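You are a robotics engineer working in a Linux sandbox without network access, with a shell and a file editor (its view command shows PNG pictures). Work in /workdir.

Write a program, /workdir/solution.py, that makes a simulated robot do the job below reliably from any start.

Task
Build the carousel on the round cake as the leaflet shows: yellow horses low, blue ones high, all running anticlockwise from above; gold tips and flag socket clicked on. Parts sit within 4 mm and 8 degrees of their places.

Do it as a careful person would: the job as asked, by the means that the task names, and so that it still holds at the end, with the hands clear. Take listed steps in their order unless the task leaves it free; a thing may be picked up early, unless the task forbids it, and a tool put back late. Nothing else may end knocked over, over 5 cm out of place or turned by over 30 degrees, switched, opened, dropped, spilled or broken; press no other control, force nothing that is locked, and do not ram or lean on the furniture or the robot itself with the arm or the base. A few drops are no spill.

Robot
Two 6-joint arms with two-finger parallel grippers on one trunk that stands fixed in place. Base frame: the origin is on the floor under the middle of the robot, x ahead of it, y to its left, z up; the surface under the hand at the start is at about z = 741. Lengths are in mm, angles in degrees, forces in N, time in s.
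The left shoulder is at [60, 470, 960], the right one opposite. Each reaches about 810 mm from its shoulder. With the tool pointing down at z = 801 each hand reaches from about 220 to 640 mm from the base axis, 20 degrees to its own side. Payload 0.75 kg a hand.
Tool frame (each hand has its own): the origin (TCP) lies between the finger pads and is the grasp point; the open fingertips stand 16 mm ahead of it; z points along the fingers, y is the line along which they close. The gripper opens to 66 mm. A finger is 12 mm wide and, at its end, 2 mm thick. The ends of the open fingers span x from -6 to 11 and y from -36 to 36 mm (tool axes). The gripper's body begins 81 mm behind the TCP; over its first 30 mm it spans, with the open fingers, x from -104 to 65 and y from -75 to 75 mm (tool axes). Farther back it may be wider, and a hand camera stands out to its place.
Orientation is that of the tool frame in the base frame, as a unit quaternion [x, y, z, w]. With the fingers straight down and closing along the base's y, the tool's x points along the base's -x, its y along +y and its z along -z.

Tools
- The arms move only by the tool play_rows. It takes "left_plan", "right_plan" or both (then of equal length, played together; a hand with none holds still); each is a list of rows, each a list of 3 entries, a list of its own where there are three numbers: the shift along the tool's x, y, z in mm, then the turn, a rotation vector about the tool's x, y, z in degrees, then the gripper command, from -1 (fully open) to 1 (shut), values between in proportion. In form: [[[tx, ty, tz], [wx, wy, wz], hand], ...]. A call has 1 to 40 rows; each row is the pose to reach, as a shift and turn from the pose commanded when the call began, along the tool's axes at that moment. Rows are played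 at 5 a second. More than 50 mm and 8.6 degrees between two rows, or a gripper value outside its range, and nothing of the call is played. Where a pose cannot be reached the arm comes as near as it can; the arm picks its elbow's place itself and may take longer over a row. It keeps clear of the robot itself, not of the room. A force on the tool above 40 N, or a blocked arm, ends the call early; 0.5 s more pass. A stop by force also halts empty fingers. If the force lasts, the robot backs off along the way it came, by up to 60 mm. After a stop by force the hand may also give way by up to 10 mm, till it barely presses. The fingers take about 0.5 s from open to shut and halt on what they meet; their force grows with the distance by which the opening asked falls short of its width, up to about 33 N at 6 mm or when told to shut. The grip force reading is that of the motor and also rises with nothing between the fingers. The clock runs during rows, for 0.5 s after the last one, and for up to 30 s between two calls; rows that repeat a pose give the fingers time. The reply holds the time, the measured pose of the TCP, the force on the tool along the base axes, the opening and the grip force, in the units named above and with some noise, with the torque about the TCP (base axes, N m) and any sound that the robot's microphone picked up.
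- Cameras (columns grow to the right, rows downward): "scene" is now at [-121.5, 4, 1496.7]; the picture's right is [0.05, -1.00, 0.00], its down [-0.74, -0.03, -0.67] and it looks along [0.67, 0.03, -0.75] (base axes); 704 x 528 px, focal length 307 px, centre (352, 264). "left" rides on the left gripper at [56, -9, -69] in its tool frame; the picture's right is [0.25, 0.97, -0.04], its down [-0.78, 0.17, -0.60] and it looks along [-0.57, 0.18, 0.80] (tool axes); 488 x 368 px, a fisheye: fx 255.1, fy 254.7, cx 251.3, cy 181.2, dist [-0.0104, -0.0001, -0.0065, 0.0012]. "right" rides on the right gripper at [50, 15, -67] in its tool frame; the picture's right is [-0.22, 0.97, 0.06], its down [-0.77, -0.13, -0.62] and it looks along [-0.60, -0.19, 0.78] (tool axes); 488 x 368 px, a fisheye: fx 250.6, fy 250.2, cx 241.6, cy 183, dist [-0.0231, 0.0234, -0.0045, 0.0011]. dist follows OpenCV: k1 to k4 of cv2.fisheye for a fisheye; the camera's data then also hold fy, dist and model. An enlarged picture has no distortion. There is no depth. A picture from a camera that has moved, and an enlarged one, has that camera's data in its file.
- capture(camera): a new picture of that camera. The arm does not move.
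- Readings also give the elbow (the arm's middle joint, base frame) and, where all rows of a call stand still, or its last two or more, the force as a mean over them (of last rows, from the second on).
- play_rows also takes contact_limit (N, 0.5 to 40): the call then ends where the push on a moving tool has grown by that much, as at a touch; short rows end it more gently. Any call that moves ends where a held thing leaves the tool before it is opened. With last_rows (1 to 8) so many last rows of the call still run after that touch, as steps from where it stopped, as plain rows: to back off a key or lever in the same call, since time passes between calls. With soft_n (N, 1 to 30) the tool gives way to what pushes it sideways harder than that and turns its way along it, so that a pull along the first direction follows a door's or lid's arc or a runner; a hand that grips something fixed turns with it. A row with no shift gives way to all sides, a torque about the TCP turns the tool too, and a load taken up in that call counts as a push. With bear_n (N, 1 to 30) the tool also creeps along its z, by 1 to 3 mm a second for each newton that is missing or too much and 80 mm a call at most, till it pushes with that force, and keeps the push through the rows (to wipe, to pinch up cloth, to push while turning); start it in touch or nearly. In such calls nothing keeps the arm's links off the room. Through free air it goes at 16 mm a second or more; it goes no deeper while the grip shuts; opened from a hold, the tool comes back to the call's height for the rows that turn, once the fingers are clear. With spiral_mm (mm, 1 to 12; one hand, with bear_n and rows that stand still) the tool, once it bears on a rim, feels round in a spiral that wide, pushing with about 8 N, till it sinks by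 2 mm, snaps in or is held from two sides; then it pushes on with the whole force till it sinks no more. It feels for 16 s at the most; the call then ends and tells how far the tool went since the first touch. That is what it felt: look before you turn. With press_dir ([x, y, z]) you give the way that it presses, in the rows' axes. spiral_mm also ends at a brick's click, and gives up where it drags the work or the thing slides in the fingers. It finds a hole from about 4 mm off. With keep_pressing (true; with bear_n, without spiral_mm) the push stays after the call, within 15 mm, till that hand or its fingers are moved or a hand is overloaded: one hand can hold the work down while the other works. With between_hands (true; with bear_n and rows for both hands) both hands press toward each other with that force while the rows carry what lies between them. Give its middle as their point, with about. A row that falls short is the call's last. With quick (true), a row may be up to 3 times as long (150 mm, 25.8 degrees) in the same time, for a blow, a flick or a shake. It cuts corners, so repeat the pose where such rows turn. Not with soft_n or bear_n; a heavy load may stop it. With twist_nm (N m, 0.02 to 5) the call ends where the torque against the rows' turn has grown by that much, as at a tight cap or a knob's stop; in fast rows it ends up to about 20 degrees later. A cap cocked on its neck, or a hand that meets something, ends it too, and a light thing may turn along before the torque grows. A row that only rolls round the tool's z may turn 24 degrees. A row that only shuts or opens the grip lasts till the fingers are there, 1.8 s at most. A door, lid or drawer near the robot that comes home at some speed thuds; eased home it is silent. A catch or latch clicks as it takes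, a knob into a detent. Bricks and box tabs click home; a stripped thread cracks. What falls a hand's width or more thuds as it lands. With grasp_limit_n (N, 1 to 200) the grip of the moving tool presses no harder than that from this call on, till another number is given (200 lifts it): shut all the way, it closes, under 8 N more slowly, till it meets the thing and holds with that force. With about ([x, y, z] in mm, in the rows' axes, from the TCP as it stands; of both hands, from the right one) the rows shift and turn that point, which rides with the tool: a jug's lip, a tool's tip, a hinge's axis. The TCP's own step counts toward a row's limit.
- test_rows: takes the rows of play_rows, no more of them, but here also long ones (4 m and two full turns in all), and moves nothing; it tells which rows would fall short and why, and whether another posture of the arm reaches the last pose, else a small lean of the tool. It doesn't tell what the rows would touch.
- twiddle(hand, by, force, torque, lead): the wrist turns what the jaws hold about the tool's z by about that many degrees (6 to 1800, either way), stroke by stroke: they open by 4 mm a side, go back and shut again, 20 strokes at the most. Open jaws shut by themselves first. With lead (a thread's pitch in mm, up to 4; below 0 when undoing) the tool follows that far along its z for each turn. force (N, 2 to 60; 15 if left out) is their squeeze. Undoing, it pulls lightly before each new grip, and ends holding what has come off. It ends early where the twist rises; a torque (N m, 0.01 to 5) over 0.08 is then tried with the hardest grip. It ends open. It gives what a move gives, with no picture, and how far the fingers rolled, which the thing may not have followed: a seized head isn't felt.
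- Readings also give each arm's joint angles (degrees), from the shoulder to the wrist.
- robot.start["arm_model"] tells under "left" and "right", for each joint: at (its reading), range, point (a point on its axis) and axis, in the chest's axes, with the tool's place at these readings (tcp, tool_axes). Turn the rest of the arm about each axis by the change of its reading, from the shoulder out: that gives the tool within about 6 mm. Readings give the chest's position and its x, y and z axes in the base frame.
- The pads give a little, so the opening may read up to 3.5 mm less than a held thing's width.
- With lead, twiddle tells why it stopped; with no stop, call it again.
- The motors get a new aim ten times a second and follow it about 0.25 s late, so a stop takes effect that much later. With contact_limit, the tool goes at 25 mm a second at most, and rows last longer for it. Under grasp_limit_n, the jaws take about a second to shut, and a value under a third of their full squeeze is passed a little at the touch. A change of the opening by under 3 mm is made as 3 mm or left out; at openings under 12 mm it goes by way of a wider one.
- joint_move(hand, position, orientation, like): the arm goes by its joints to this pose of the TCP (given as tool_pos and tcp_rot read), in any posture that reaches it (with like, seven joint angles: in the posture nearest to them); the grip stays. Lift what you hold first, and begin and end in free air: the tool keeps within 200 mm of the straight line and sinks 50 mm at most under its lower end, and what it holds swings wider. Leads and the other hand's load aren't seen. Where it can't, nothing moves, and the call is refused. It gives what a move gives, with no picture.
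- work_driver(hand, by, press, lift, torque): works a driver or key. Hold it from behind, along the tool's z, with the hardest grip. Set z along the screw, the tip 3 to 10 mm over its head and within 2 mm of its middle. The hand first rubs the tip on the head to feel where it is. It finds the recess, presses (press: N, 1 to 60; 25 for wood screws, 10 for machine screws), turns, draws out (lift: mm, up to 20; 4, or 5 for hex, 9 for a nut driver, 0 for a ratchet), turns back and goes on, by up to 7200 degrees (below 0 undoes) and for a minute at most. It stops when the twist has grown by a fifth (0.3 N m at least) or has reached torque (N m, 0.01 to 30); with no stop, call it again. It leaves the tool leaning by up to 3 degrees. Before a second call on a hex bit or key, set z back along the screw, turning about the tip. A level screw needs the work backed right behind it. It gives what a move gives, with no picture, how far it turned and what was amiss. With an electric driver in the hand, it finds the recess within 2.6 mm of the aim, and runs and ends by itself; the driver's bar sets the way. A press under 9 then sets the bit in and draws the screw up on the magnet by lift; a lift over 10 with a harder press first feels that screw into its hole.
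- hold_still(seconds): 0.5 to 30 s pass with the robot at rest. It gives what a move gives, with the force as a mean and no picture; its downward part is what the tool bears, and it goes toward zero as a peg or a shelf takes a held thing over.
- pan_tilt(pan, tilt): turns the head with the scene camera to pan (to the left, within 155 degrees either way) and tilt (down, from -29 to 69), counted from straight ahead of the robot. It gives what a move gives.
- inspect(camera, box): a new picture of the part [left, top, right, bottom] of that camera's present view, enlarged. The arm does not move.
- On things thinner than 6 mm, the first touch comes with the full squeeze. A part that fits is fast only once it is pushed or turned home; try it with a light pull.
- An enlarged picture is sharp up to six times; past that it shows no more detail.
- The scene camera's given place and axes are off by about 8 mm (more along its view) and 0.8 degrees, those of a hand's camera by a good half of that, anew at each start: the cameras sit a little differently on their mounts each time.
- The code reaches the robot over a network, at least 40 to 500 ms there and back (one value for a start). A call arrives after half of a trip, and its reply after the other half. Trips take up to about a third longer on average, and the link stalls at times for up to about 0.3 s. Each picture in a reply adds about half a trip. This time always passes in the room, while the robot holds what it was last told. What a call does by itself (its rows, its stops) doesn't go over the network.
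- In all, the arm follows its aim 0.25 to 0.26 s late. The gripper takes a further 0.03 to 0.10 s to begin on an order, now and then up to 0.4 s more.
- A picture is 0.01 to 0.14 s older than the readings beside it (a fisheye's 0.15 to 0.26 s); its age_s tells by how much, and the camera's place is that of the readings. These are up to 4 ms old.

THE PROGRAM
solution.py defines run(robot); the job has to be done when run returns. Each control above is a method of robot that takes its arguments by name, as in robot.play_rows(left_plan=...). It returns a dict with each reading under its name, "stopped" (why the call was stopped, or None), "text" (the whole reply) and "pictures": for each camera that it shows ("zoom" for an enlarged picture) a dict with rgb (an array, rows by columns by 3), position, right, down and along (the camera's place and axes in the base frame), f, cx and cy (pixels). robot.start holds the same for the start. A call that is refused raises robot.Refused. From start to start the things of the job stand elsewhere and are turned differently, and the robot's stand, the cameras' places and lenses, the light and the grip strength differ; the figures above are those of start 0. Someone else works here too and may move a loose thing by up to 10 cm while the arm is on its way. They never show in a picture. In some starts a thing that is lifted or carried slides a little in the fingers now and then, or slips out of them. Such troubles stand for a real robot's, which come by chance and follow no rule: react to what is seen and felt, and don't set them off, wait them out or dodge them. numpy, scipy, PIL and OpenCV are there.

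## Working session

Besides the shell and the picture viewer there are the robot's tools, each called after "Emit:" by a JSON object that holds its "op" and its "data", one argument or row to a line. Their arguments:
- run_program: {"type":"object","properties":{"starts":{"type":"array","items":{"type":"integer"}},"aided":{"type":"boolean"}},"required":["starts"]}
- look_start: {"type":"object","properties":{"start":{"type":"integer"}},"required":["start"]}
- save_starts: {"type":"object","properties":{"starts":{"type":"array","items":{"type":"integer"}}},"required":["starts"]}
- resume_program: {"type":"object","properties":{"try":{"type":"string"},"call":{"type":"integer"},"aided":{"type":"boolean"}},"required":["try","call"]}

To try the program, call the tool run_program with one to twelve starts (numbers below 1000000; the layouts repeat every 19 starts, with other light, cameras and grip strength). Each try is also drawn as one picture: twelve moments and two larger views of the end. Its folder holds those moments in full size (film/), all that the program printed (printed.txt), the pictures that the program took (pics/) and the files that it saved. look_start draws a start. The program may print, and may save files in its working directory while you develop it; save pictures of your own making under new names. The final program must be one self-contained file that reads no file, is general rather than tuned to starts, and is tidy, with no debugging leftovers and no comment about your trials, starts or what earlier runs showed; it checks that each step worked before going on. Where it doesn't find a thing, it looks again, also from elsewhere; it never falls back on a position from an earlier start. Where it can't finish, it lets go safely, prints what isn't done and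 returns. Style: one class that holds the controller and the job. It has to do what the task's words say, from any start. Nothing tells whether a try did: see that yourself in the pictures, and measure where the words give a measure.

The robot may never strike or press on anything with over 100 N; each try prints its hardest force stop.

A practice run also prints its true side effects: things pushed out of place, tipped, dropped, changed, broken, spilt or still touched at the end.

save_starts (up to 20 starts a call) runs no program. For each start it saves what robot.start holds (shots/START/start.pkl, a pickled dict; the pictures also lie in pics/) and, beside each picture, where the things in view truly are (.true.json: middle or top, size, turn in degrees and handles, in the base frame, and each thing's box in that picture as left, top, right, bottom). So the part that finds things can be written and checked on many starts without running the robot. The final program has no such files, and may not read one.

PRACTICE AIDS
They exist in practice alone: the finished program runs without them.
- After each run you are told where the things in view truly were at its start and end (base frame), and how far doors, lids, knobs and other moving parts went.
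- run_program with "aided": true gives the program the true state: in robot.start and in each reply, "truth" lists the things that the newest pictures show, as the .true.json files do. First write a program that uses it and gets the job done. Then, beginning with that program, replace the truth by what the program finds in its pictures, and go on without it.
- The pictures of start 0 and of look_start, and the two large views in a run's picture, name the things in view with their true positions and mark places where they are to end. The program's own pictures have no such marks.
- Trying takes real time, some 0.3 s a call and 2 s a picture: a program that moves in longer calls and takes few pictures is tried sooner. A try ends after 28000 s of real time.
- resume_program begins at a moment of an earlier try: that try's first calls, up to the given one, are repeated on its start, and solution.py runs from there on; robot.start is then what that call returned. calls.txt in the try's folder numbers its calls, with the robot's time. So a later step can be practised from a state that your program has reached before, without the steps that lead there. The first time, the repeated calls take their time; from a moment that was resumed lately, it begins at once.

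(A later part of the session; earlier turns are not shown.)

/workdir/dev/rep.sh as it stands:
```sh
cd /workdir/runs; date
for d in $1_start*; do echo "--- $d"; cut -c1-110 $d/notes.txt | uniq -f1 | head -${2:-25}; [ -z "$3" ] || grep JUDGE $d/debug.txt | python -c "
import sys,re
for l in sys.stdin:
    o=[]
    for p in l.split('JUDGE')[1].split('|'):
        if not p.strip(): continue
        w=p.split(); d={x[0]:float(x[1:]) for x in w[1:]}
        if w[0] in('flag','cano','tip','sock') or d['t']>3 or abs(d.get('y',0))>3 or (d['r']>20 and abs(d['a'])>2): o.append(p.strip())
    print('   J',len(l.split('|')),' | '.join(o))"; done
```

Emit:
{"op": "run_program", "data": {
  "starts": [63,62,59,70,71,72,73,74,75,76,77,78],
  "aided": true
}}

```text
start 63: the program ran to its end; ended at 1895 s after 1114 calls; force stops 0; side effects: none; picture: runs/041_start63/film.png
truly, at the start (base frame, mm): round mint cake middle [506.0, -32.0, 772.0], turned -109.0 degrees; striped column middle [460.0, -233.0, 831.0], turned 167.0 degrees; carousel pole middle [608.0, 423.0, 812.0], turned -85.0 degrees; short spacer middle [399.0, -224.0, 764.0], turned 27.0 degrees; sugar horse middle [456.0, 281.0, 780.0], turned 37.0 degrees; carousel pole middle [613.0, 363.0, 812.0], turned -108.0 degrees; tall spacer middle [537.0, 431.0, 774.0], turned -175.0 degrees; sugar horse middle [370.0, 381.0, 780.0], turned -110.0 degrees; carousel pole middle [618.0, 305.0, 812.0], turned -85.0 degrees; short spacer middle [430.0, -402.0, 764.0], turned -85.0 degrees; sugar horse middle [379.0, 277.0, 780.0], turned -76.0 degrees; carousel pole middle [624.0, 246.0, 812.0], turned -106.0 degrees; tall spacer middle [538.0, 249.0, 774.0], turned -39.0 degrees; sugar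 horse middle [452.0, 398.0, 780.0], turned 166.0 degrees; carousel canopy middle [566.0, -323.0, 779.0], turned 39.0 degrees; sugar flag middle [472.0, -403.0, 765.0], turned -86.0 degrees
truly, at the end (base frame, mm): round mint cake middle [506.0, -32.0, 772.0], turned -109.0 degrees; striped column middle [506.0, -32.0, 864.0], turned -153.0 degrees; carousel pole middle [563.0, -3.0, 845.0], turned -165.0 degrees; short spacer middle [563.0, -3.0, 813.0], turned -51.0 degrees; sugar horse middle [449.0, -60.0, 842.0], turned -63.0 degrees; carousel pole middle [535.0, -88.0, 845.0], turned 173.0 degrees; tall spacer middle [536.0, -89.0, 822.0], turned 161.0 degrees; sugar horse middle [536.0, -89.0, 862.0], turned 26.0 degrees; carousel pole middle [477.0, 25.0, 845.0], turned -98.0 degrees; short spacer middle [448.0, -61.0, 813.0], turned -158.0 degrees; sugar horse middle [564.0, -3.0, 842.0], turned 115.0 degrees; carousel pole middle [448.0, -60.0, 845.0], turned -142.0 degrees; tall spacer middle [478.0, 26.0, 822.0], turned -39.0 degrees; sugar horse middle [478.0, 25.0, 862.0], turned -156.0 degrees; carousel canopy middle [507.0, -32.0, 922.0], turned 72.0 degrees; sugar flag middle [508.0, -28.0, 988.0], turned 72.0 degrees
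7 notes

start 62: the program ran to its end; ended at 1993 s after 997 calls; force stops 0; side effects: none; picture: runs/041_start62/film.png
truly, at the start (base frame, mm): round mint cake middle [467.0, 72.0, 782.0], turned 118.0 degrees; striped column middle [505.0, -203.0, 840.0], turned 46.0 degrees; carousel pole middle [630.0, 463.0, 821.0], turned -97.0 degrees; short spacer middle [544.0, 412.0, 775.0], turned -175.0 degrees; sugar horse middle [419.0, 410.0, 790.0], turned 167.0 degrees; carousel pole middle [636.0, 405.0, 821.0], turned -86.0 degrees; tall spacer middle [575.0, 448.0, 784.0], turned 11.0 degrees; sugar horse middle [500.0, 398.0, 790.0], turned 99.0 degrees; carousel pole middle [640.0, 347.0, 821.0], turned -86.0 degrees; short spacer middle [568.0, 360.0, 775.0], turned 101.0 degrees; sugar horse middle [506.0, 292.0, 790.0], turned -9.0 degrees; carousel pole middle [645.0, 289.0, 821.0], turned -86.0 degrees; tall spacer middle [573.0, 272.0, 784.0], turned 101.0 degrees; sugar horse middle [408.0, 320.0, 790.0], turned -93.0 degrees; carousel canopy middle [612.0, -290.0, 789.0], turned 63.0 degrees; sugar flag middle [472.0, -369.0, 775.0], turned -96.0 degrees
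truly, at the end (base frame, mm): round mint cake middle [467.0, 72.0, 782.0], turned 118.0 degrees; striped column middle [467.0, 72.0, 873.0], turned 24.0 degrees; carousel pole middle [528.0, 54.0, 854.0], turned -141.0 degrees; short spacer middle [406.0, 90.0, 822.0], turned -92.0 degrees; sugar horse middle [528.0, 54.0, 852.0], turned 71.0 degrees; carousel pole middle [485.0, 133.0, 854.0], turned -119.0 degrees; tall spacer middle [448.0, 11.0, 832.0], turned 63.0 degrees; sugar horse middle [485.0, 133.0, 871.0], turned 163.0 degrees; carousel pole middle [448.0, 12.0, 854.0], turned -130.0 degrees; short spacer middle [528.0, 55.0, 822.0], turned 85.0 degrees; sugar horse middle [406.0, 90.0, 852.0], turned -107.0 degrees; carousel pole middle [407.0, 90.0, 854.0], turned -125.0 degrees; tall spacer middle [485.0, 133.0, 832.0], turned 103.0 degrees; sugar horse middle [448.0, 11.0, 871.0], turned -18.0 degrees; carousel canopy middle [467.0, 72.0, 930.0], turned 28.0 degrees; sugar flag middle [464.0, 70.0, 996.0], turned -150.0 degrees
2 notes

start 59: the program ran to its end; ended at 1804 s after 977 calls; force stops 0; side effects: none; picture: runs/041_start59/film.png
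truly, at the start (base frame, mm): round mint cake middle [391.0, 51.0, 781.0], turned -75.0 degrees; striped column middle [375.0, -213.0, 838.0], turned -177.0 degrees; carousel pole middle [464.0, 460.0, 820.0], turned -76.0 degrees; short spacer middle [390.0, 371.0, 773.0], turned 17.0 degrees; sugar horse middle [349.0, 395.0, 789.0], turned -142.0 degrees; carousel pole middle [478.0, 404.0, 820.0], turned -76.0 degrees; tall spacer middle [382.0, 436.0, 783.0], turned -58.0 degrees; sugar horse middle [259.0, 380.0, 789.0], turned -152.0 degrees; carousel pole middle [493.0, 348.0, 820.0], turned -76.0 degrees; short spacer middle [423.0, 308.0, 773.0], turned 148.0 degrees; sugar horse middle [290.0, 289.0, 789.0], turned 130.0 degrees; carousel pole middle [507.0, 292.0, 820.0], turned -72.0 degrees; tall spacer middle [444.0, 283.0, 783.0], turned 100.0 degrees; sugar horse middle [357.0, 285.0, 789.0], turned 166.0 degrees; carousel canopy middle [490.0, -250.0, 788.0], turned -102.0 degrees; sugar flag middle [405.0, -377.0, 774.0], turned -83.0 degrees
truly, at the end (base frame, mm): round mint cake middle [391.0, 51.0, 781.0], turned -75.0 degrees; striped column middle [391.0, 51.0, 871.0], turned -64.0 degrees; carousel pole middle [422.0, 105.0, 852.0], turned -102.0 degrees; short spacer middle [445.0, 20.0, 821.0], turned -152.0 degrees; sugar horse middle [445.0, 20.0, 850.0], turned 60.0 degrees; tall spacer middle [359.0, -3.0, 830.0], turned 60.0 degrees; sugar horse middle [359.0, -3.0, 869.0], turned -30.0 degrees; carousel pole middle [337.0, 82.0, 852.0], turned -110.0 degrees; short spacer middle [338.0, 83.0, 821.0], turned 40.0 degrees; sugar horse middle [338.0, 83.0, 850.0], turned -121.0 degrees; carousel pole middle [445.0, 20.0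, 852.0], turned 160.0 degrees; tall spacer middle [423.0, 106.0, 830.0], turned -39.0 degrees; sugar horse middle [422.0, 105.0, 869.0], turned 150.0 degrees; carousel canopy middle [390.0, 50.0, 928.0], turned 14.0 degrees; sugar flag middle [395.0, 51.0, 993.0], turned 15.0 degrees; pole tip middle [445.0, 20.0, 924.0], turned -69.0 degrees
4 notes

start 70: the program ran to its end; ended at 1731 s after 989 calls; force stops 0; side effects: none; picture: runs/041_start70/film.png
truly, at the start (base frame, mm): round mint cake middle [443.0, -8.0, 776.0], turned -65.0 degrees; striped column middle [429.0, -189.0, 836.0], turned -40.0 degrees; carousel pole middle [576.0, 396.0, 817.0], turned -82.0 degrees; short spacer middle [466.0, 345.0, 769.0], turned -172.0 degrees; sugar horse middle [349.0, 430.0, 785.0], turned -40.0 degrees; carousel pole middle [553.0, 340.0, 817.0], turned -151.0 degrees; tall spacer middle [509.0, 406.0, 779.0], turned -48.0 degrees; sugar horse middle [300.0, 315.0, 785.0], turned 116.0 degrees; carousel pole middle [539.0, 278.0, 817.0], turned -107.0 degrees; short spacer middle [477.0, 311.0, 769.0], turned -141.0 degrees; sugar horse middle [442.0, 393.0, 785.0], turned -142.0 degrees; carousel pole middle [518.0, 224.0, 817.0], turned -74.0 degrees; tall spacer middle [430.0, 230.0, 779.0], turned 62.0 degrees; sugar horse middle [383.0, 307.0, 785.0], turned -179.0 degrees; carousel canopy middle [521.0, -288.0, 784.0], turned -59.0 degrees; sugar flag middle [409.0, -360.0, 770.0], turned -79.0 degrees
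truly, at the end (base frame, mm): round mint cake middle [443.0, -8.0, 776.0], turned -65.0 degrees; striped column middle [443.0, -8.0, 870.0], turned 59.0 degrees; carousel pole middle [421.0, -68.0, 851.0], turned -68.0 degrees; short spacer middle [505.0, -29.0, 818.0], turned 54.0 degrees; sugar horse middle [505.0, -29.0, 848.0], turned 70.0 degrees; carousel pole middle [382.0, 15.0, 851.0], turned -170.0 degrees; tall spacer middle [421.0, -68.0, 828.0], turned 10.0 degrees; sugar horse middle [466.0, 53.0, 868.0], turned 161.0 degrees; carousel pole middle [504.0, -29.0, 851.0], turned -99.0 degrees; short spacer middle [383.0, 15.0, 818.0], turned -180.0 degrees; sugar horse middle [382.0, 15.0, 848.0], turned -109.0 degrees; carousel pole middle [465.0, 53.0, 851.0], turned -175.0 degrees; tall spacer middle [465.0, 54.0, 828.0], turned -58.0 degrees; sugar horse middle [420.0, -69.0, 868.0], turned -22.0 degrees; carousel canopy middle [444.0, -7.0, 928.0], turned 25.0 degrees; sugar flag middle [446.0, -5.0, 996.0], turned 25.0 degrees
2 notes

start 71: the program ran to its end; ended at 1909 s after 1068 calls; force stops 0; side effects: none; picture: runs/041_start71/film.png
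truly, at the start (base frame, mm): round mint cake middle [450.0, 7.0, 776.0], turned 168.0 degrees; striped column middle [435.0, -228.0, 833.0], turned 63.0 degrees; carousel pole middle [504.0, 442.0, 815.0], turned -82.0 degrees; short spacer middle [370.0, -328.0, 769.0], turned 5.0 degrees; sugar horse middle [315.0, 328.0, 784.0], turned 102.0 degrees; carousel pole middle [533.0, 393.0, 815.0], turned -60.0 degrees; tall spacer middle [417.0, 404.0, 778.0], turned 164.0 degrees; sugar horse middle [389.0, 208.0, 784.0], turned 93.0 degrees; carousel pole middle [560.0, 343.0, 815.0], turned -55.0 degrees; short spacer middle [335.0, -370.0, 769.0], turned 177.0 degrees; sugar horse middle [394.0, 344.0, 784.0], turned -41.0 degrees; carousel pole middle [589.0, 294.0, 815.0], turned -82.0 degrees; tall spacer middle [527.0, 242.0, 778.0], turned -31.0 degrees; sugar horse middle [472.0, 239.0, 784.0], turned -128.0 degrees; carousel canopy middle [530.0, -324.0, 783.0], turned 102.0 degrees; sugar flag middle [411.0, -392.0, 770.0], turned -102.0 degrees
truly, at the end (base frame, mm): round mint cake middle [450.0, 7.0, 776.0], turned 168.0 degrees; striped column middle [450.0, 6.0, 866.0], turned 164.0 degrees; carousel pole middle [398.0, -28.0, 847.0], turned -92.0 degrees; short spacer middle [398.0, -28.0, 816.0], turned -85.0 degrees; sugar horse middle [503.0, 40.0, 845.0], turned 122.0 degrees; carousel pole middle [417.0, 58.0, 847.0], turned -90.0 degrees; tall spacer middle [483.0, -46.0, 825.0], turned 98.0 degrees; sugar horse middle [484.0, -46.0, 864.0], turned 37.0 degrees; carousel pole middle [484.0, -46.0, 847.0], turned -80.0 degrees; short spacer middle [503.0, 41.0, 816.0], turned 160.0 degrees; sugar horse middle [397.0, -28.0, 845.0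], turned -60.0 degrees; carousel pole middle [503.0, 40.0, 847.0], turned 179.0 degrees; tall spacer middle [416.0, 58.0, 825.0], turned -51.0 degrees; sugar horse middle [417.0, 58.0, 864.0], turned -149.0 degrees; carousel canopy middle [451.0, 5.0, 922.0], turned 77.0 degrees; sugar flag middle [450.0, 2.0, 986.0], turned -102.0 degrees
4 notes

start 72: the program ran to its end; ended at 2303 s after 1319 calls; force stops 0; side effects: none; picture: runs/041_start72/film.png
truly, at the start (base frame, mm): round mint cake middle [574.0, 4.0, 786.0], turned -98.0 degrees; striped column middle [466.0, -225.0, 845.0], turned 61.0 degrees; carousel pole middle [660.0, 462.0, 826.0], turned -66.0 degrees; short spacer middle [579.0, 381.0, 778.0], turned -147.0 degrees; sugar horse middle [443.0, 396.0, 795.0], turned -105.0 degrees; carousel pole middle [657.0, 400.0, 826.0], turned -126.0 degrees; tall spacer middle [608.0, 441.0, 788.0], turned 155.0 degrees; sugar horse middle [507.0, 444.0, 795.0], turned -28.0 degrees; carousel pole middle [664.0, 337.0, 826.0], turned -88.0 degrees; short spacer middle [587.0, 337.0, 778.0], turned -35.0 degrees; sugar horse middle [527.0, 303.0, 795.0], turned -99.0 degrees; carousel pole middle [661.0, 280.0, 826.0], turned -85.0 degrees; tall spacer middle [583.0, 305.0, 788.0], turned -98.0 degrees; sugar horse middle [439.0, 301.0, 795.0], turned 81.0 degrees; carousel canopy middle [597.0, -295.0, 793.0], turned 117.0 degrees; sugar flag middle [491.0, -396.0, 779.0], turned -82.0 degrees
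truly, at the end (base frame, mm): round mint cake middle [574.0, 4.0, 786.0], turned -98.0 degrees; striped column middle [574.0, 4.0, 879.0], turned 131.0 degrees; carousel pole middle [534.0, 55.0, 860.0], turned -139.0 degrees; short spacer middle [625.0, 43.0, 827.0], turned -110.0 degrees; sugar horse middle [521.0, -36.0, 857.0], turned -54.0 degrees; carousel pole middle [625.0, 44.0, 860.0], turned 162.0 degrees; tall spacer middle [614.0, -48.0, 837.0], turned 142.0 degrees; sugar horse middle [534.0, 55.0, 877.0], turned -142.0 degrees; carousel pole middle [614.0, -47.0, 860.0], turned -153.0 degrees; short spacer middle [522.0, -35.0, 827.0], turned 25.0 degrees; sugar horse middle [625.0, 43.0, 857.0], turned 128.0 degrees; carousel pole middle [522.0, -35.0, 860.0], turned -154.0 degrees; tall spacer middle [534.0, 55.0, 837.0], turned -81.0 degrees; sugar horse middle [614.0, -48.0, 877.0], turned 38.0 degrees; carousel canopy middle [574.0, 5.0, 937.0], turned 82.0 degrees; sugar flag middle [574.0, 0.0, 1005.0], turned -98.0 degrees
30 notes

start 73: the program ran to its end; ended at 1964 s after 1072 calls; force stops 0; side effects: none; picture: runs/041_start73/film.png
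truly, at the start (base frame, mm): round mint cake middle [442.0, 17.0, 776.0], turned 149.0 degrees; striped column middle [375.0, -245.0, 834.0], turned -166.0 degrees; carousel pole middle [520.0, 452.0, 815.0], turned -97.0 degrees; short spacer middle [439.0, 377.0, 769.0], turned -96.0 degrees; sugar horse middle [310.0, 358.0, 785.0], turned 112.0 degrees; carousel pole middle [528.0, 395.0, 815.0], turned -82.0 degrees; tall spacer middle [456.0, 415.0, 779.0], turned -128.0 degrees; sugar horse middle [363.0, 384.0, 785.0], turned -71.0 degrees; carousel pole middle [535.0, 333.0, 815.0], turned -114.0 degrees; short spacer middle [455.0, 337.0, 769.0], turned 174.0 degrees; sugar horse middle [324.0, 287.0, 785.0], turned -156.0 degrees; carousel pole middle [547.0, 281.0, 815.0], turned -55.0 degrees; tall spacer middle [479.0, 286.0, 779.0], turned -2.0 degrees; sugar horse middle [411.0, 288.0, 785.0], turned -59.0 degrees; carousel canopy middle [481.0, -302.0, 783.0], turned -54.0 degrees; sugar flag middle [384.0, -411.0, 770.0], turned -88.0 degrees
truly, at the end (base frame, mm): round mint cake middle [442.0, 17.0, 776.0], turned 149.0 degrees; striped column middle [442.0, 17.0, 866.0], turned 122.0 degrees; short spacer middle [381.0, 2.0, 816.0], turned -166.0 degrees; sugar horse middle [381.0, 2.0, 845.0], turned -81.0 degrees; carousel pole middle [457.0, -43.0, 848.0], turned -130.0 degrees; tall spacer middle [427.0, 77.0, 826.0], turned -153.0 degrees; sugar horse middle [428.0, 78.0, 864.0], turned -167.0 degrees; carousel pole middle [382.0, 2.0, 848.0], turned -65.0 degrees; short spacer middle [503.0, 32.0, 816.0], turned -42.0 degrees; sugar horse middle [503.0, 32.0, 845.0], turned 107.0 degrees; carousel pole middle [428.0, 78.0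, 848.0], turned -71.0 degrees; tall spacer middle [457.0, -44.0, 826.0], turned 79.0 degrees; sugar horse middle [456.0, -43.0, 864.0], turned 18.0 degrees; carousel canopy middle [443.0, 17.0, 922.0], turned 59.0 degrees; sugar flag middle [445.0, 19.0, 987.0], turned 60.0 degrees; pole tip middle [457.0, -42.0, 919.0], turned -67.0 degrees
6 notes

start 74: the program ran to its end; ended at 1979 s after 998 calls; force stops 0; side effects: none; picture: runs/041_start74/film.png
truly, at the start (base frame, mm): round mint cake middle [388.0, 33.0, 789.0], turned 61.0 degrees; striped column middle [405.0, -226.0, 848.0], turned -36.0 degrees; carousel pole middle [654.0, 362.0, 829.0], turned -109.0 degrees; short spacer middle [534.0, 334.0, 782.0], turned 153.0 degrees; sugar horse middle [425.0, 394.0, 798.0], turned -42.0 degrees; carousel pole middle [634.0, 308.0, 829.0], turned -95.0 degrees; tall spacer middle [592.0, 375.0, 791.0], turned 114.0 degrees; sugar horse middle [492.0, 383.0, 798.0], turned -76.0 degrees; carousel pole middle [616.0, 251.0, 829.0], turned -109.0 degrees; short spacer middle [534.0, 266.0, 782.0], turned -116.0 degrees; sugar horse middle [465.0, 270.0, 798.0], turned -52.0 degrees; carousel pole middle [596.0, 196.0, 829.0], turned -107.0 degrees; tall spacer middle [509.0, 234.0, 791.0], turned 177.0 degrees; sugar horse middle [393.0, 304.0, 798.0], turned 13.0 degrees; carousel canopy middle [435.0, -370.0, 796.0], turned 166.0 degrees; sugar flag middle [310.0, -367.0, 783.0], turned -124.0 degrees
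truly, at the end (base frame, mm): round mint cake middle [388.0, 33.0, 789.0], turned 61.0 degrees; striped column middle [388.0, 33.0, 881.0], turned 13.0 degrees; carousel pole middle [405.0, -28.0, 862.0], turned -64.0 degrees; short spacer middle [450.0, 50.0, 830.0], turned -51.0 degrees; sugar horse middle [327.0, 16.0, 859.0], turned -74.0 degrees; carousel pole middle [450.0, 49.0, 862.0], turned -131.0 degrees; tall spacer middle [405.0, -28.0, 839.0], turned 168.0 degrees; sugar horse middle [404.0, -28.0, 879.0], turned 15.0 degrees; carousel pole middle [328.0, 16.0, 862.0], turned -63.0 degrees; short spacer middle [326.0, 16.0, 830.0], turned 0.0 degrees; sugar horse middle [450.0, 49.0, 859.0], turned 105.0 degrees; carousel pole middle [371.0, 94.0, 862.0], turned -52.0 degrees; tall spacer middle [371.0, 94.0, 839.0], turned -57.0 degrees; sugar horse middle [371.0, 94.0, 879.0], turned -167.0 degrees; carousel canopy middle [388.0, 32.0, 938.0], turned -120.0 degrees; sugar flag middle [386.0, 30.0, 1004.0], turned -119.0 degrees
2 notes

start 75: the program ran to its end; ended at 2184 s after 1194 calls; force stops 0; side effects: none; picture: runs/041_start75/film.png
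truly, at the start (base frame, mm): round mint cake middle [485.0, -72.0, 777.0], turned 16.0 degrees; striped column middle [407.0, -303.0, 837.0], turned -164.0 degrees; carousel pole middle [623.0, 326.0, 818.0], turned -92.0 degrees; short spacer middle [525.0, 277.0, 770.0], turned 19.0 degrees; sugar horse middle [387.0, 291.0, 786.0], turned 5.0 degrees; carousel pole middle [621.0, 262.0, 818.0], turned -92.0 degrees; tall spacer middle [525.0, 338.0, 780.0], turned -52.0 degrees; sugar horse middle [387.0, 194.0, 786.0], turned -17.0 degrees; carousel pole middle [620.0, 203.0, 818.0], turned -119.0 degrees; short spacer middle [530.0, 189.0, 770.0], turned -102.0 degrees; sugar horse middle [471.0, 194.0, 786.0], turned -162.0 degrees; carousel pole middle [613.0, 147.0, 818.0], turned -92.0 degrees; tall spacer middle [522.0, 132.0, 780.0], turned 0.0 degrees; sugar horse middle [468.0, 311.0, 786.0], turned -134.0 degrees; carousel canopy middle [533.0, -366.0, 785.0], turned 123.0 degrees; sugar flag middle [424.0, -475.0, 771.0], turned -85.0 degrees
truly, at the end (base frame, mm): round mint cake middle [485.0, -72.0, 777.0], turned 16.0 degrees; striped column middle [485.0, -72.0, 871.0], turned 118.0 degrees; carousel pole middle [516.0, -14.0, 852.0], turned -100.0 degrees; short spacer middle [428.0, -41.0, 819.0], turned 2.0 degrees; sugar horse middle [541.0, -102.0, 849.0], turned 62.0 degrees; carousel pole middle [428.0, -41.0, 852.0], turned -62.0 degrees; tall spacer middle [454.0, -128.0, 829.0], turned -8.0 degrees; sugar horse middle [453.0, -129.0, 869.0], turned -30.0 degrees; carousel pole middle [454.0, -128.0, 852.0], turned -175.0 degrees; short spacer middle [541.0, -102.0, 819.0], turned -69.0 degrees; sugar horse middle [428.0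, -40.0, 849.0], turned -117.0 degrees; carousel pole middle [541.0, -102.0, 852.0], turned -161.0 degrees; tall spacer middle [516.0, -14.0, 829.0], turned -79.0 degrees; sugar horse middle [517.0, -14.0, 869.0], turned 155.0 degrees; carousel canopy middle [484.0, -71.0, 929.0], turned -163.0 degrees; sugar flag middle [489.0, -70.0, 997.0], turned 18.0 degrees
9 notes

start 76: the program ran to its end; ended at 1739 s after 1046 calls; force stops 0; side effects: none; picture: runs/041_start76/film.png
truly, at the start (base frame, mm): round mint cake middle [489.0, 93.0, 779.0], turned 83.0 degrees; striped column middle [442.0, -189.0, 836.0], turned 117.0 degrees; carousel pole middle [512.0, 506.0, 818.0], turned -80.0 degrees; short spacer middle [466.0, 427.0, 772.0], turned -29.0 degrees; sugar horse middle [395.0, 431.0, 788.0], turned 153.0 degrees; carousel pole middle [523.0, 446.0, 818.0], turned -80.0 degrees; tall spacer middle [466.0, 486.0, 782.0], turned 106.0 degrees; sugar horse middle [318.0, 433.0, 788.0], turned 75.0 degrees; carousel pole middle [533.0, 390.0, 818.0], turned -80.0 degrees; short spacer middle [442.0, 383.0, 772.0], turned 142.0 degrees; sugar horse middle [337.0, 332.0, 788.0], turned -50.0 degrees; carousel pole middle [537.0, 337.0, 818.0], turned -80.0 degrees; tall spacer middle [456.0, 323.0, 782.0], turned 118.0 degrees; sugar horse middle [395.0, 324.0, 788.0], turned -50.0 degrees; carousel canopy middle [571.0, -260.0, 786.0], turned 77.0 degrees; sugar flag middle [457.0, -354.0, 773.0], turned -85.0 degrees
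truly, at the end (base frame, mm): round mint cake middle [489.0, 93.0, 779.0], turned 83.0 degrees; striped column middle [489.0, 93.0, 869.0], turned 168.0 degrees; short spacer middle [537.0, 132.0, 819.0], turned 108.0 degrees; sugar horse middle [537.0, 132.0, 848.0], turned 127.0 degrees; carousel pole middle [527.0, 44.0, 850.0], turned -97.0 degrees; tall spacer middle [451.0, 142.0, 828.0], turned 55.0 degrees; sugar horse middle [451.0, 142.0, 867.0], turned -143.0 degrees; carousel pole middle [440.0, 55.0, 850.0], turned -130.0 degrees; short spacer middle [441.0, 55.0, 819.0], turned 123.0 degrees; sugar horse middle [440.0, 55.0, 848.0], turned -51.0 degrees; carousel pole middle [537.0, 131.0, 850.0], turned 163.0 degrees; tall spacer middle [526.0, 45.0, 828.0], turned -139.0 degrees; sugar horse middle [526.0, 45.0, 867.0], turned 41.0 degrees; carousel canopy middle [489.0, 93.0, 924.0], turned 82.0 degrees; sugar flag middle [489.0, 89.0, 989.0], turned -96.0 degrees; pole tip middle [538.0, 131.0, 922.0], turned -86.0 degrees
2 notes

start 77: the program ran to its end; ended at 1903 s after 1107 calls; force stops 0; side effects: none; picture: runs/041_start77/film.png
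truly, at the start (base frame, mm): round mint cake middle [458.0, -51.0, 769.0], turned 99.0 degrees; striped column middle [467.0, -253.0, 826.0], turned 116.0 degrees; carousel pole middle [646.0, 242.0, 807.0], turned -115.0 degrees; short spacer middle [559.0, 239.0, 762.0], turned 2.0 degrees; sugar horse middle [456.0, 303.0, 778.0], turned -118.0 degrees; carousel pole middle [618.0, 191.0, 807.0], turned -153.0 degrees; tall spacer middle [567.0, 289.0, 772.0], turned 26.0 degrees; sugar horse middle [378.0, 189.0, 778.0], turned 97.0 degrees; carousel pole middle [597.0, 134.0, 807.0], turned -132.0 degrees; short spacer middle [515.0, 144.0, 762.0], turned -107.0 degrees; sugar horse middle [512.0, 290.0, 778.0], turned -62.0 degrees; carousel pole middle [570.0, 89.0, 807.0], turned -115.0 degrees; tall spacer middle [520.0, 107.0, 772.0], turned -135.0 degrees; sugar horse middle [439.0, 187.0, 778.0], turned -135.0 degrees; carousel canopy middle [548.0, -368.0, 776.0], turned -67.0 degrees; sugar flag middle [401.0, -403.0, 763.0], turned -111.0 degrees
truly, at the end (base frame, mm): round mint cake middle [458.0, -52.0, 769.0], turned 99.0 degrees; striped column middle [458.0, -51.0, 858.0], turned 43.0 degrees; carousel pole middle [494.0, -2.0, 839.0], turned -160.0 degrees; short spacer middle [409.0, -15.0, 808.0], turned -143.0 degrees; sugar horse middle [409.0, -15.0, 837.0], turned -126.0 degrees; carousel pole middle [409.0, -15.0, 839.0], turned -126.0 degrees; tall spacer middle [494.0, -2.0, 818.0], turned 11.0 degrees; sugar horse middle [421.0, -101.0, 856.0], turned -37.0 degrees; carousel pole middle [421.0, -101.0, 839.0], turned 179.0 degrees; short spacer middle [507.0, -88.0, 808.0], turned -8.0 degrees; sugar horse middle [507.0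, -89.0, 837.0], turned 53.0 degrees; carousel pole middle [507.0, -88.0, 839.0], turned -67.0 degrees; tall spacer middle [421.0, -101.0, 818.0], turned -140.0 degrees; sugar horse middle [494.0, -2.0, 856.0], turned 144.0 degrees; carousel canopy middle [458.0, -51.0, 913.0], turned 10.0 degrees; sugar flag middle [455.0, -53.0, 977.0], turned -172.0 degrees
19 notes

start 78: the program ran to its end; ended at 2148 s after 1095 calls; force stops 0; side effects: none; picture: runs/041_start78/film.png
truly, at the start (base frame, mm): round mint cake middle [391.0, 51.0, 781.0], turned -75.0 degrees; striped column middle [375.0, -213.0, 838.0], turned -177.0 degrees; carousel pole middle [464.0, 460.0, 820.0], turned -76.0 degrees; short spacer middle [390.0, 371.0, 773.0], turned 17.0 degrees; sugar horse middle [349.0, 395.0, 789.0], turned -142.0 degrees; carousel pole middle [478.0, 404.0, 820.0], turned -76.0 degrees; tall spacer middle [382.0, 436.0, 783.0], turned -58.0 degrees; sugar horse middle [259.0, 380.0, 789.0], turned -152.0 degrees; carousel pole middle [493.0, 348.0, 820.0], turned -76.0 degrees; short spacer middle [423.0, 308.0, 773.0], turned 148.0 degrees; sugar horse middle [290.0, 289.0, 789.0], turned 130.0 degrees; carousel pole middle [507.0, 292.0, 820.0], turned -72.0 degrees; tall spacer middle [444.0, 283.0, 783.0], turned 100.0 degrees; sugar horse middle [357.0, 285.0, 789.0], turned 166.0 degrees; carousel canopy middle [490.0, -250.0, 788.0], turned -102.0 degrees; sugar flag middle [405.0, -377.0, 774.0], turned -83.0 degrees
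truly, at the end (base frame, mm): round mint cake middle [391.0, 51.0, 781.0], turned -75.0 degrees; striped column middle [391.0, 51.0, 871.0], turned -65.0 degrees; short spacer middle [337.0, 82.0, 821.0], turned -61.0 degrees; sugar horse middle [446.0, 19.0, 850.0], turned 60.0 degrees; tall spacer middle [360.0, -4.0, 830.0], turned 63.0 degrees; sugar horse middle [360.0, -4.0, 869.0], turned -27.0 degrees; carousel pole middle [336.0, 82.0, 852.0], turned -109.0 degrees; short spacer middle [446.0, 19.0, 821.0], turned 39.0 degrees; sugar horse middle [337.0, 82.0, 850.0], turned -119.0 degrees; carousel pole middle [446.0, 19.0, 852.0], turned 162.0 degrees; tall spacer middle [424.0, 105.0, 830.0], turned -15.0 degrees; sugar horse middle [424.0, 105.0, 869.0], turned 153.0 degrees; carousel canopy middle [391.0, 50.0, 928.0], turned 14.0 degrees; sugar flag middle [395.0, 51.0, 993.0], turned 14.0 degrees; pole tip middle [446.0, 19.0, 924.0], turned -138.0 degrees; pole tip middle [425.0, 103.0, 924.0], turned -146.0 degrees
6 notes
```

```bash
cd /workdir/dev; sh rep.sh 041 32 1; cd ../runs; grep -h "press .* False" 041*/debug.txt | cut -c1-200; for k in tip socket flag column; do echo $k; grep -h "rev $k" 041*/debug.txt | sed 's/\[/ /;s/\]/ /' | awk '{printf "%s ", $5}'; echo; done
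```

```text
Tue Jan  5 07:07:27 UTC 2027
--- 041_start59
797 lose socket [ 387. -284.  768.] survey
797 spot socket [ 461. -311.  768.] up 1.0 like 0.84 q 0.99 merit 1.38
976 The carousel is built.
977 DONE 20 1802.9
   J 15 cano r1 a-15 z147 t0 y-1 | flag r4 a30 z212 t4 y0
--- 041_start62
996 The carousel is built.
997 DONE 20 1992.0
   J 15 cano r0 a17 z148 t0 y0 | flag r4 a-39 z214 t5 y2
--- 041_start63
973 lose socket [ 464. -300.  758.] look_at_part
973 spot socket [ 547. -301.  758.] up 1.0 like 0.56 q 0.97 merit 1.09
973 socket: the socket is not where it was seen
1063 BAD blue horse [ 0.   0.6  0.5  0.1 -0.2 -5.6] [0.9 1.  1. ]
1100 turned blue horse [ 0.9 -0.4 -0.4  0.1  0.  -2.5] [[0.96 1.  ]] ([478.0, 25.0, 862.0], 0, -156.0, [839.0,
1113 The carousel is built.
1114 DONE 20 1894.5
   J 15 cano r1 a-26 z150 t0 y1 | flag r4 a37 z216 t5 y1
--- 041_start70
988 The carousel is built.
989 DONE 20 1730.6
   J 15 cano r1 a-25 z152 t0 y0 | flag r4 a-25 z220 t5 y0
--- 041_start71
0 FORCED flag hand-over
415 short spacer: the right arm found no free way
1067 The carousel is built.
1068 DONE 20 1908.5
   J 15 hors r63 a-0 z88 t0 y4 | cano r2 a-6 z146 t0 y-1 | flag r5 a-33 z210 t5 y0
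--- 041_start72
794 lose tip [ 400. -265.  774.] look_at_part
794 spot tip [ 401. -264.  782.] up 0.0 like 0.64 q 0.90 merit 1.09
794 tip: the tip is not where it was seen
845 lose tip [ 400. -257.  782.] look_at_part
845 tip: the tip is not where it was seen
863 search tip missing 1 cpu 2.8
1015 BOARDS 1015 [(array([541., 362.]), np.float64(1.0)), (array([ 529., -300.]), np.float64(1.0))]
1022 search tip missing 0 cpu 5.5
1026 lose tip [ 466. -235.  782.] look_at_part
1026 tip: the tip is not where it was seen
1047 BOARDS 1047 [(array([541., 362.]), np.float64(1.0)), (array([ 529., -300.]), np.float64(1.0))]
1054 search tip missing 0 cpu 4.6
1058 lose tip [ 466. -235.  782.] look_at_part
1058 tip: the tip is not where it was seen
1079 BOARDS 1079 [(array([541., 362.]), np.float64(1.0)), (array([ 529., -300.]), np.float64(1.0))]
1088 spot tip [ 460. -224.  778.] up 1.0 like 0.49 q 0.91 merit 0.18
1090 search tip missing 0 cpu 5.6
1094 lose tip [ 460. -224.  778.] look_at_part
1094 spot tip [ 401. -268.  782.] up 0.0 like 0.78 q 0.98 merit 1.27
1094 tip: the tip is not where it was seen
1102 lose tip [ 400. -273.  782.] look_at_part
1102 tip: the tip is not where it was seen
1123 BOARDS 1123 [(array([541., 362.]), np.float64(1.0)), (array([ 529., -300.]), np.float64(1.0))]
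1174 spot tip [ 400. -265.  774.] up 1.0 like 0.73 q 1.00 merit 0.92
1174 search tip missing 0 cpu 13.2
1304 corrected flag
1318 The carousel is built.
1319 DONE 20 2302.6
   J 15 cano r1 a-37 z151 t0 y0 | flag r4 a-37 z219 t4 y0
--- 041_start73
971 BAD blue horse [-0.1 -0.6  0.4 -0.   0.5  9.1] [0.9 0.8 1. ]
1018 turned blue horse [ 0.6  1.1 -0.4 -0.1 -0.1  5.3] [[0.98 1.  ]] ([456.0, -43.0, 864.0], 0, 19.0, [842.0, 
1031 BAD blue horse [-0.   1.   0.2 -0.1 -0.2  5.6] [0.  0.9 1. ]
1058 blue horse: the blue horse could not be made out
1071 The carousel is built.
1072 DONE 20 1963.0
   J 15 hors r63 a-0 z69 t0 y-5 | hors r62 a-1 z88 t0 y4 | cano r1 a-14 z146 t0 y0 | flag r4 a20 z211 t5 y1
--- 041_start74
997 The carousel is built.
998 DONE 20 1978.0
   J 15 cano r1 a-16 z149 t0 y-1 | flag r4 a40 z215 t4 y0
--- 041_start75
0 FORCED flag hand-over
1091 lose flag [ 429. -471.  746.] look_at_part
1091 flag: the flag is not where it was seen
1106 lose flag [ 423. -468.  745.] grip
1106 flag: the fingers did not close on the flag
1115 lose flag [ 426. -469.  745.] look_at_part
1115 flag: the flag is not where it was seen
1193 The carousel is built.
1194 DONE 20 2183.5
   J 15 hors r66 a0 z92 t0 y4 | cano r1 a-16 z152 t0 y1 | flag r4 a-34 z220 t5 y2
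--- 041_start76
1045 The carousel is built.
1046 DONE 20 1738.2
   J 15 cano r0 a-38 z145 t0 y-1 | flag r4 a-38 z210 t5 y1
--- 041_start77
0 FORCED flag hand-over
324 lose short spacer [ 366. -367.  758.] look_at_part
324 spot short spacer [ 362. -371.  766.] up 0.0 like 0.72 q 0.78 merit 1.10
324 short spacer: the short spacer is not where it was seen
332 lose short spacer [ 392. -331.  758.] look_at_part
332 spot short spacer [ 398. -326.  766.] up 0.0 like 0.72 q 0.76 merit 1.09
332 short spacer: the short spacer is not where it was seen
340 lose short spacer [ 385. -329.  766.] look_at_part
340 short spacer: the short spacer is not where it was seen
345 spot short spacer [560. 237. 758.] up 1.0 like 0.55 q 0.93 merit 1.07
345 spot tip [ 392. -331.  758.] up 1.0 like 0.77 q 1.00 merit 1.00
348 lose short spacer [ 368. -360.  766.] look_at_part
348 short spacer: the short spacer is not where it was seen
353 spot short spacer [516. 142. 758.] up 1.0 like 0.56 q 0.94 merit 1.08
353 spot tip [ 366. -367.  758.] up 1.0 like 0.78 q 1.00 merit 1.04
582 yellow horse: the left arm found no free way
1069 flag: the flag could not be made out over its place
1106 The carousel is built.
1107 DONE 20 1902.4
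   J 15 cano r1 a36 z144 t0 y1 | flag r3 a-36 z208 t5 y-1
--- 041_start78
0 FORCED flag hand-over
984 flag: the flag could not be made out over its place
1046 BAD yellow horse [-0.  -0.5  0.4 -0.1 -0.6 -6.6] [0.8 0.9 0. ]
1080 turned yellow horse [ 0.3 -1.  -0.9 -0.1  0.2 -0.1] [[0.98 0.  ]] ([446.0, 19.0, 850.0], 0, 60.0, [827.0,
1094 The carousel is built.
1095 DONE 20 2147.2
   J 15 cano r1 a30 z147 t0 y-1 | flag r4 a30 z212 t5 y-1
tip
-0.3 -0.2 -0.1 -0.2 0.5 -0.2 0.3 0.2 0.1 0.4 0.3 0.5 0.4 0.1 0.1 0.1 0.5 0.2 0.5 0.7 0.2 0.5 0.3 0.3 0.5 0.4 0.4 0.5 0.7 0.5 0.5 0.5 1.1 0.7 0.5 0.1 1.1 0.5 0.1 -0.2 0.4 0.4 0.3 0.3 -0.4 -0.7 -0. -0.4 0.3 0.9 0.1 0.1 0.1 -1.3 -0. -0.3 0.3 0.5 0.3 0.1 1.1 0.7 0.7 0.5 
socket
-0.2 0.2 0.3 0.1 0.5 0.3 0.5 0.4 0.4 0.4 0.5 -0.1 0.2 0.1 0.4 0.7 
flag
-0.7 -0.3 -0.3 -0.4 0.1 -0.3 -0.1 -0.1 0.1 -0.2 -0.2 -0.6 -0.4 -0.5 -0.1 0.2 
column
0. -0.2 -0.2 0.2 -0.1 0.2 0. 0.2 -0.3 -0.1 -0. 0.2 
```

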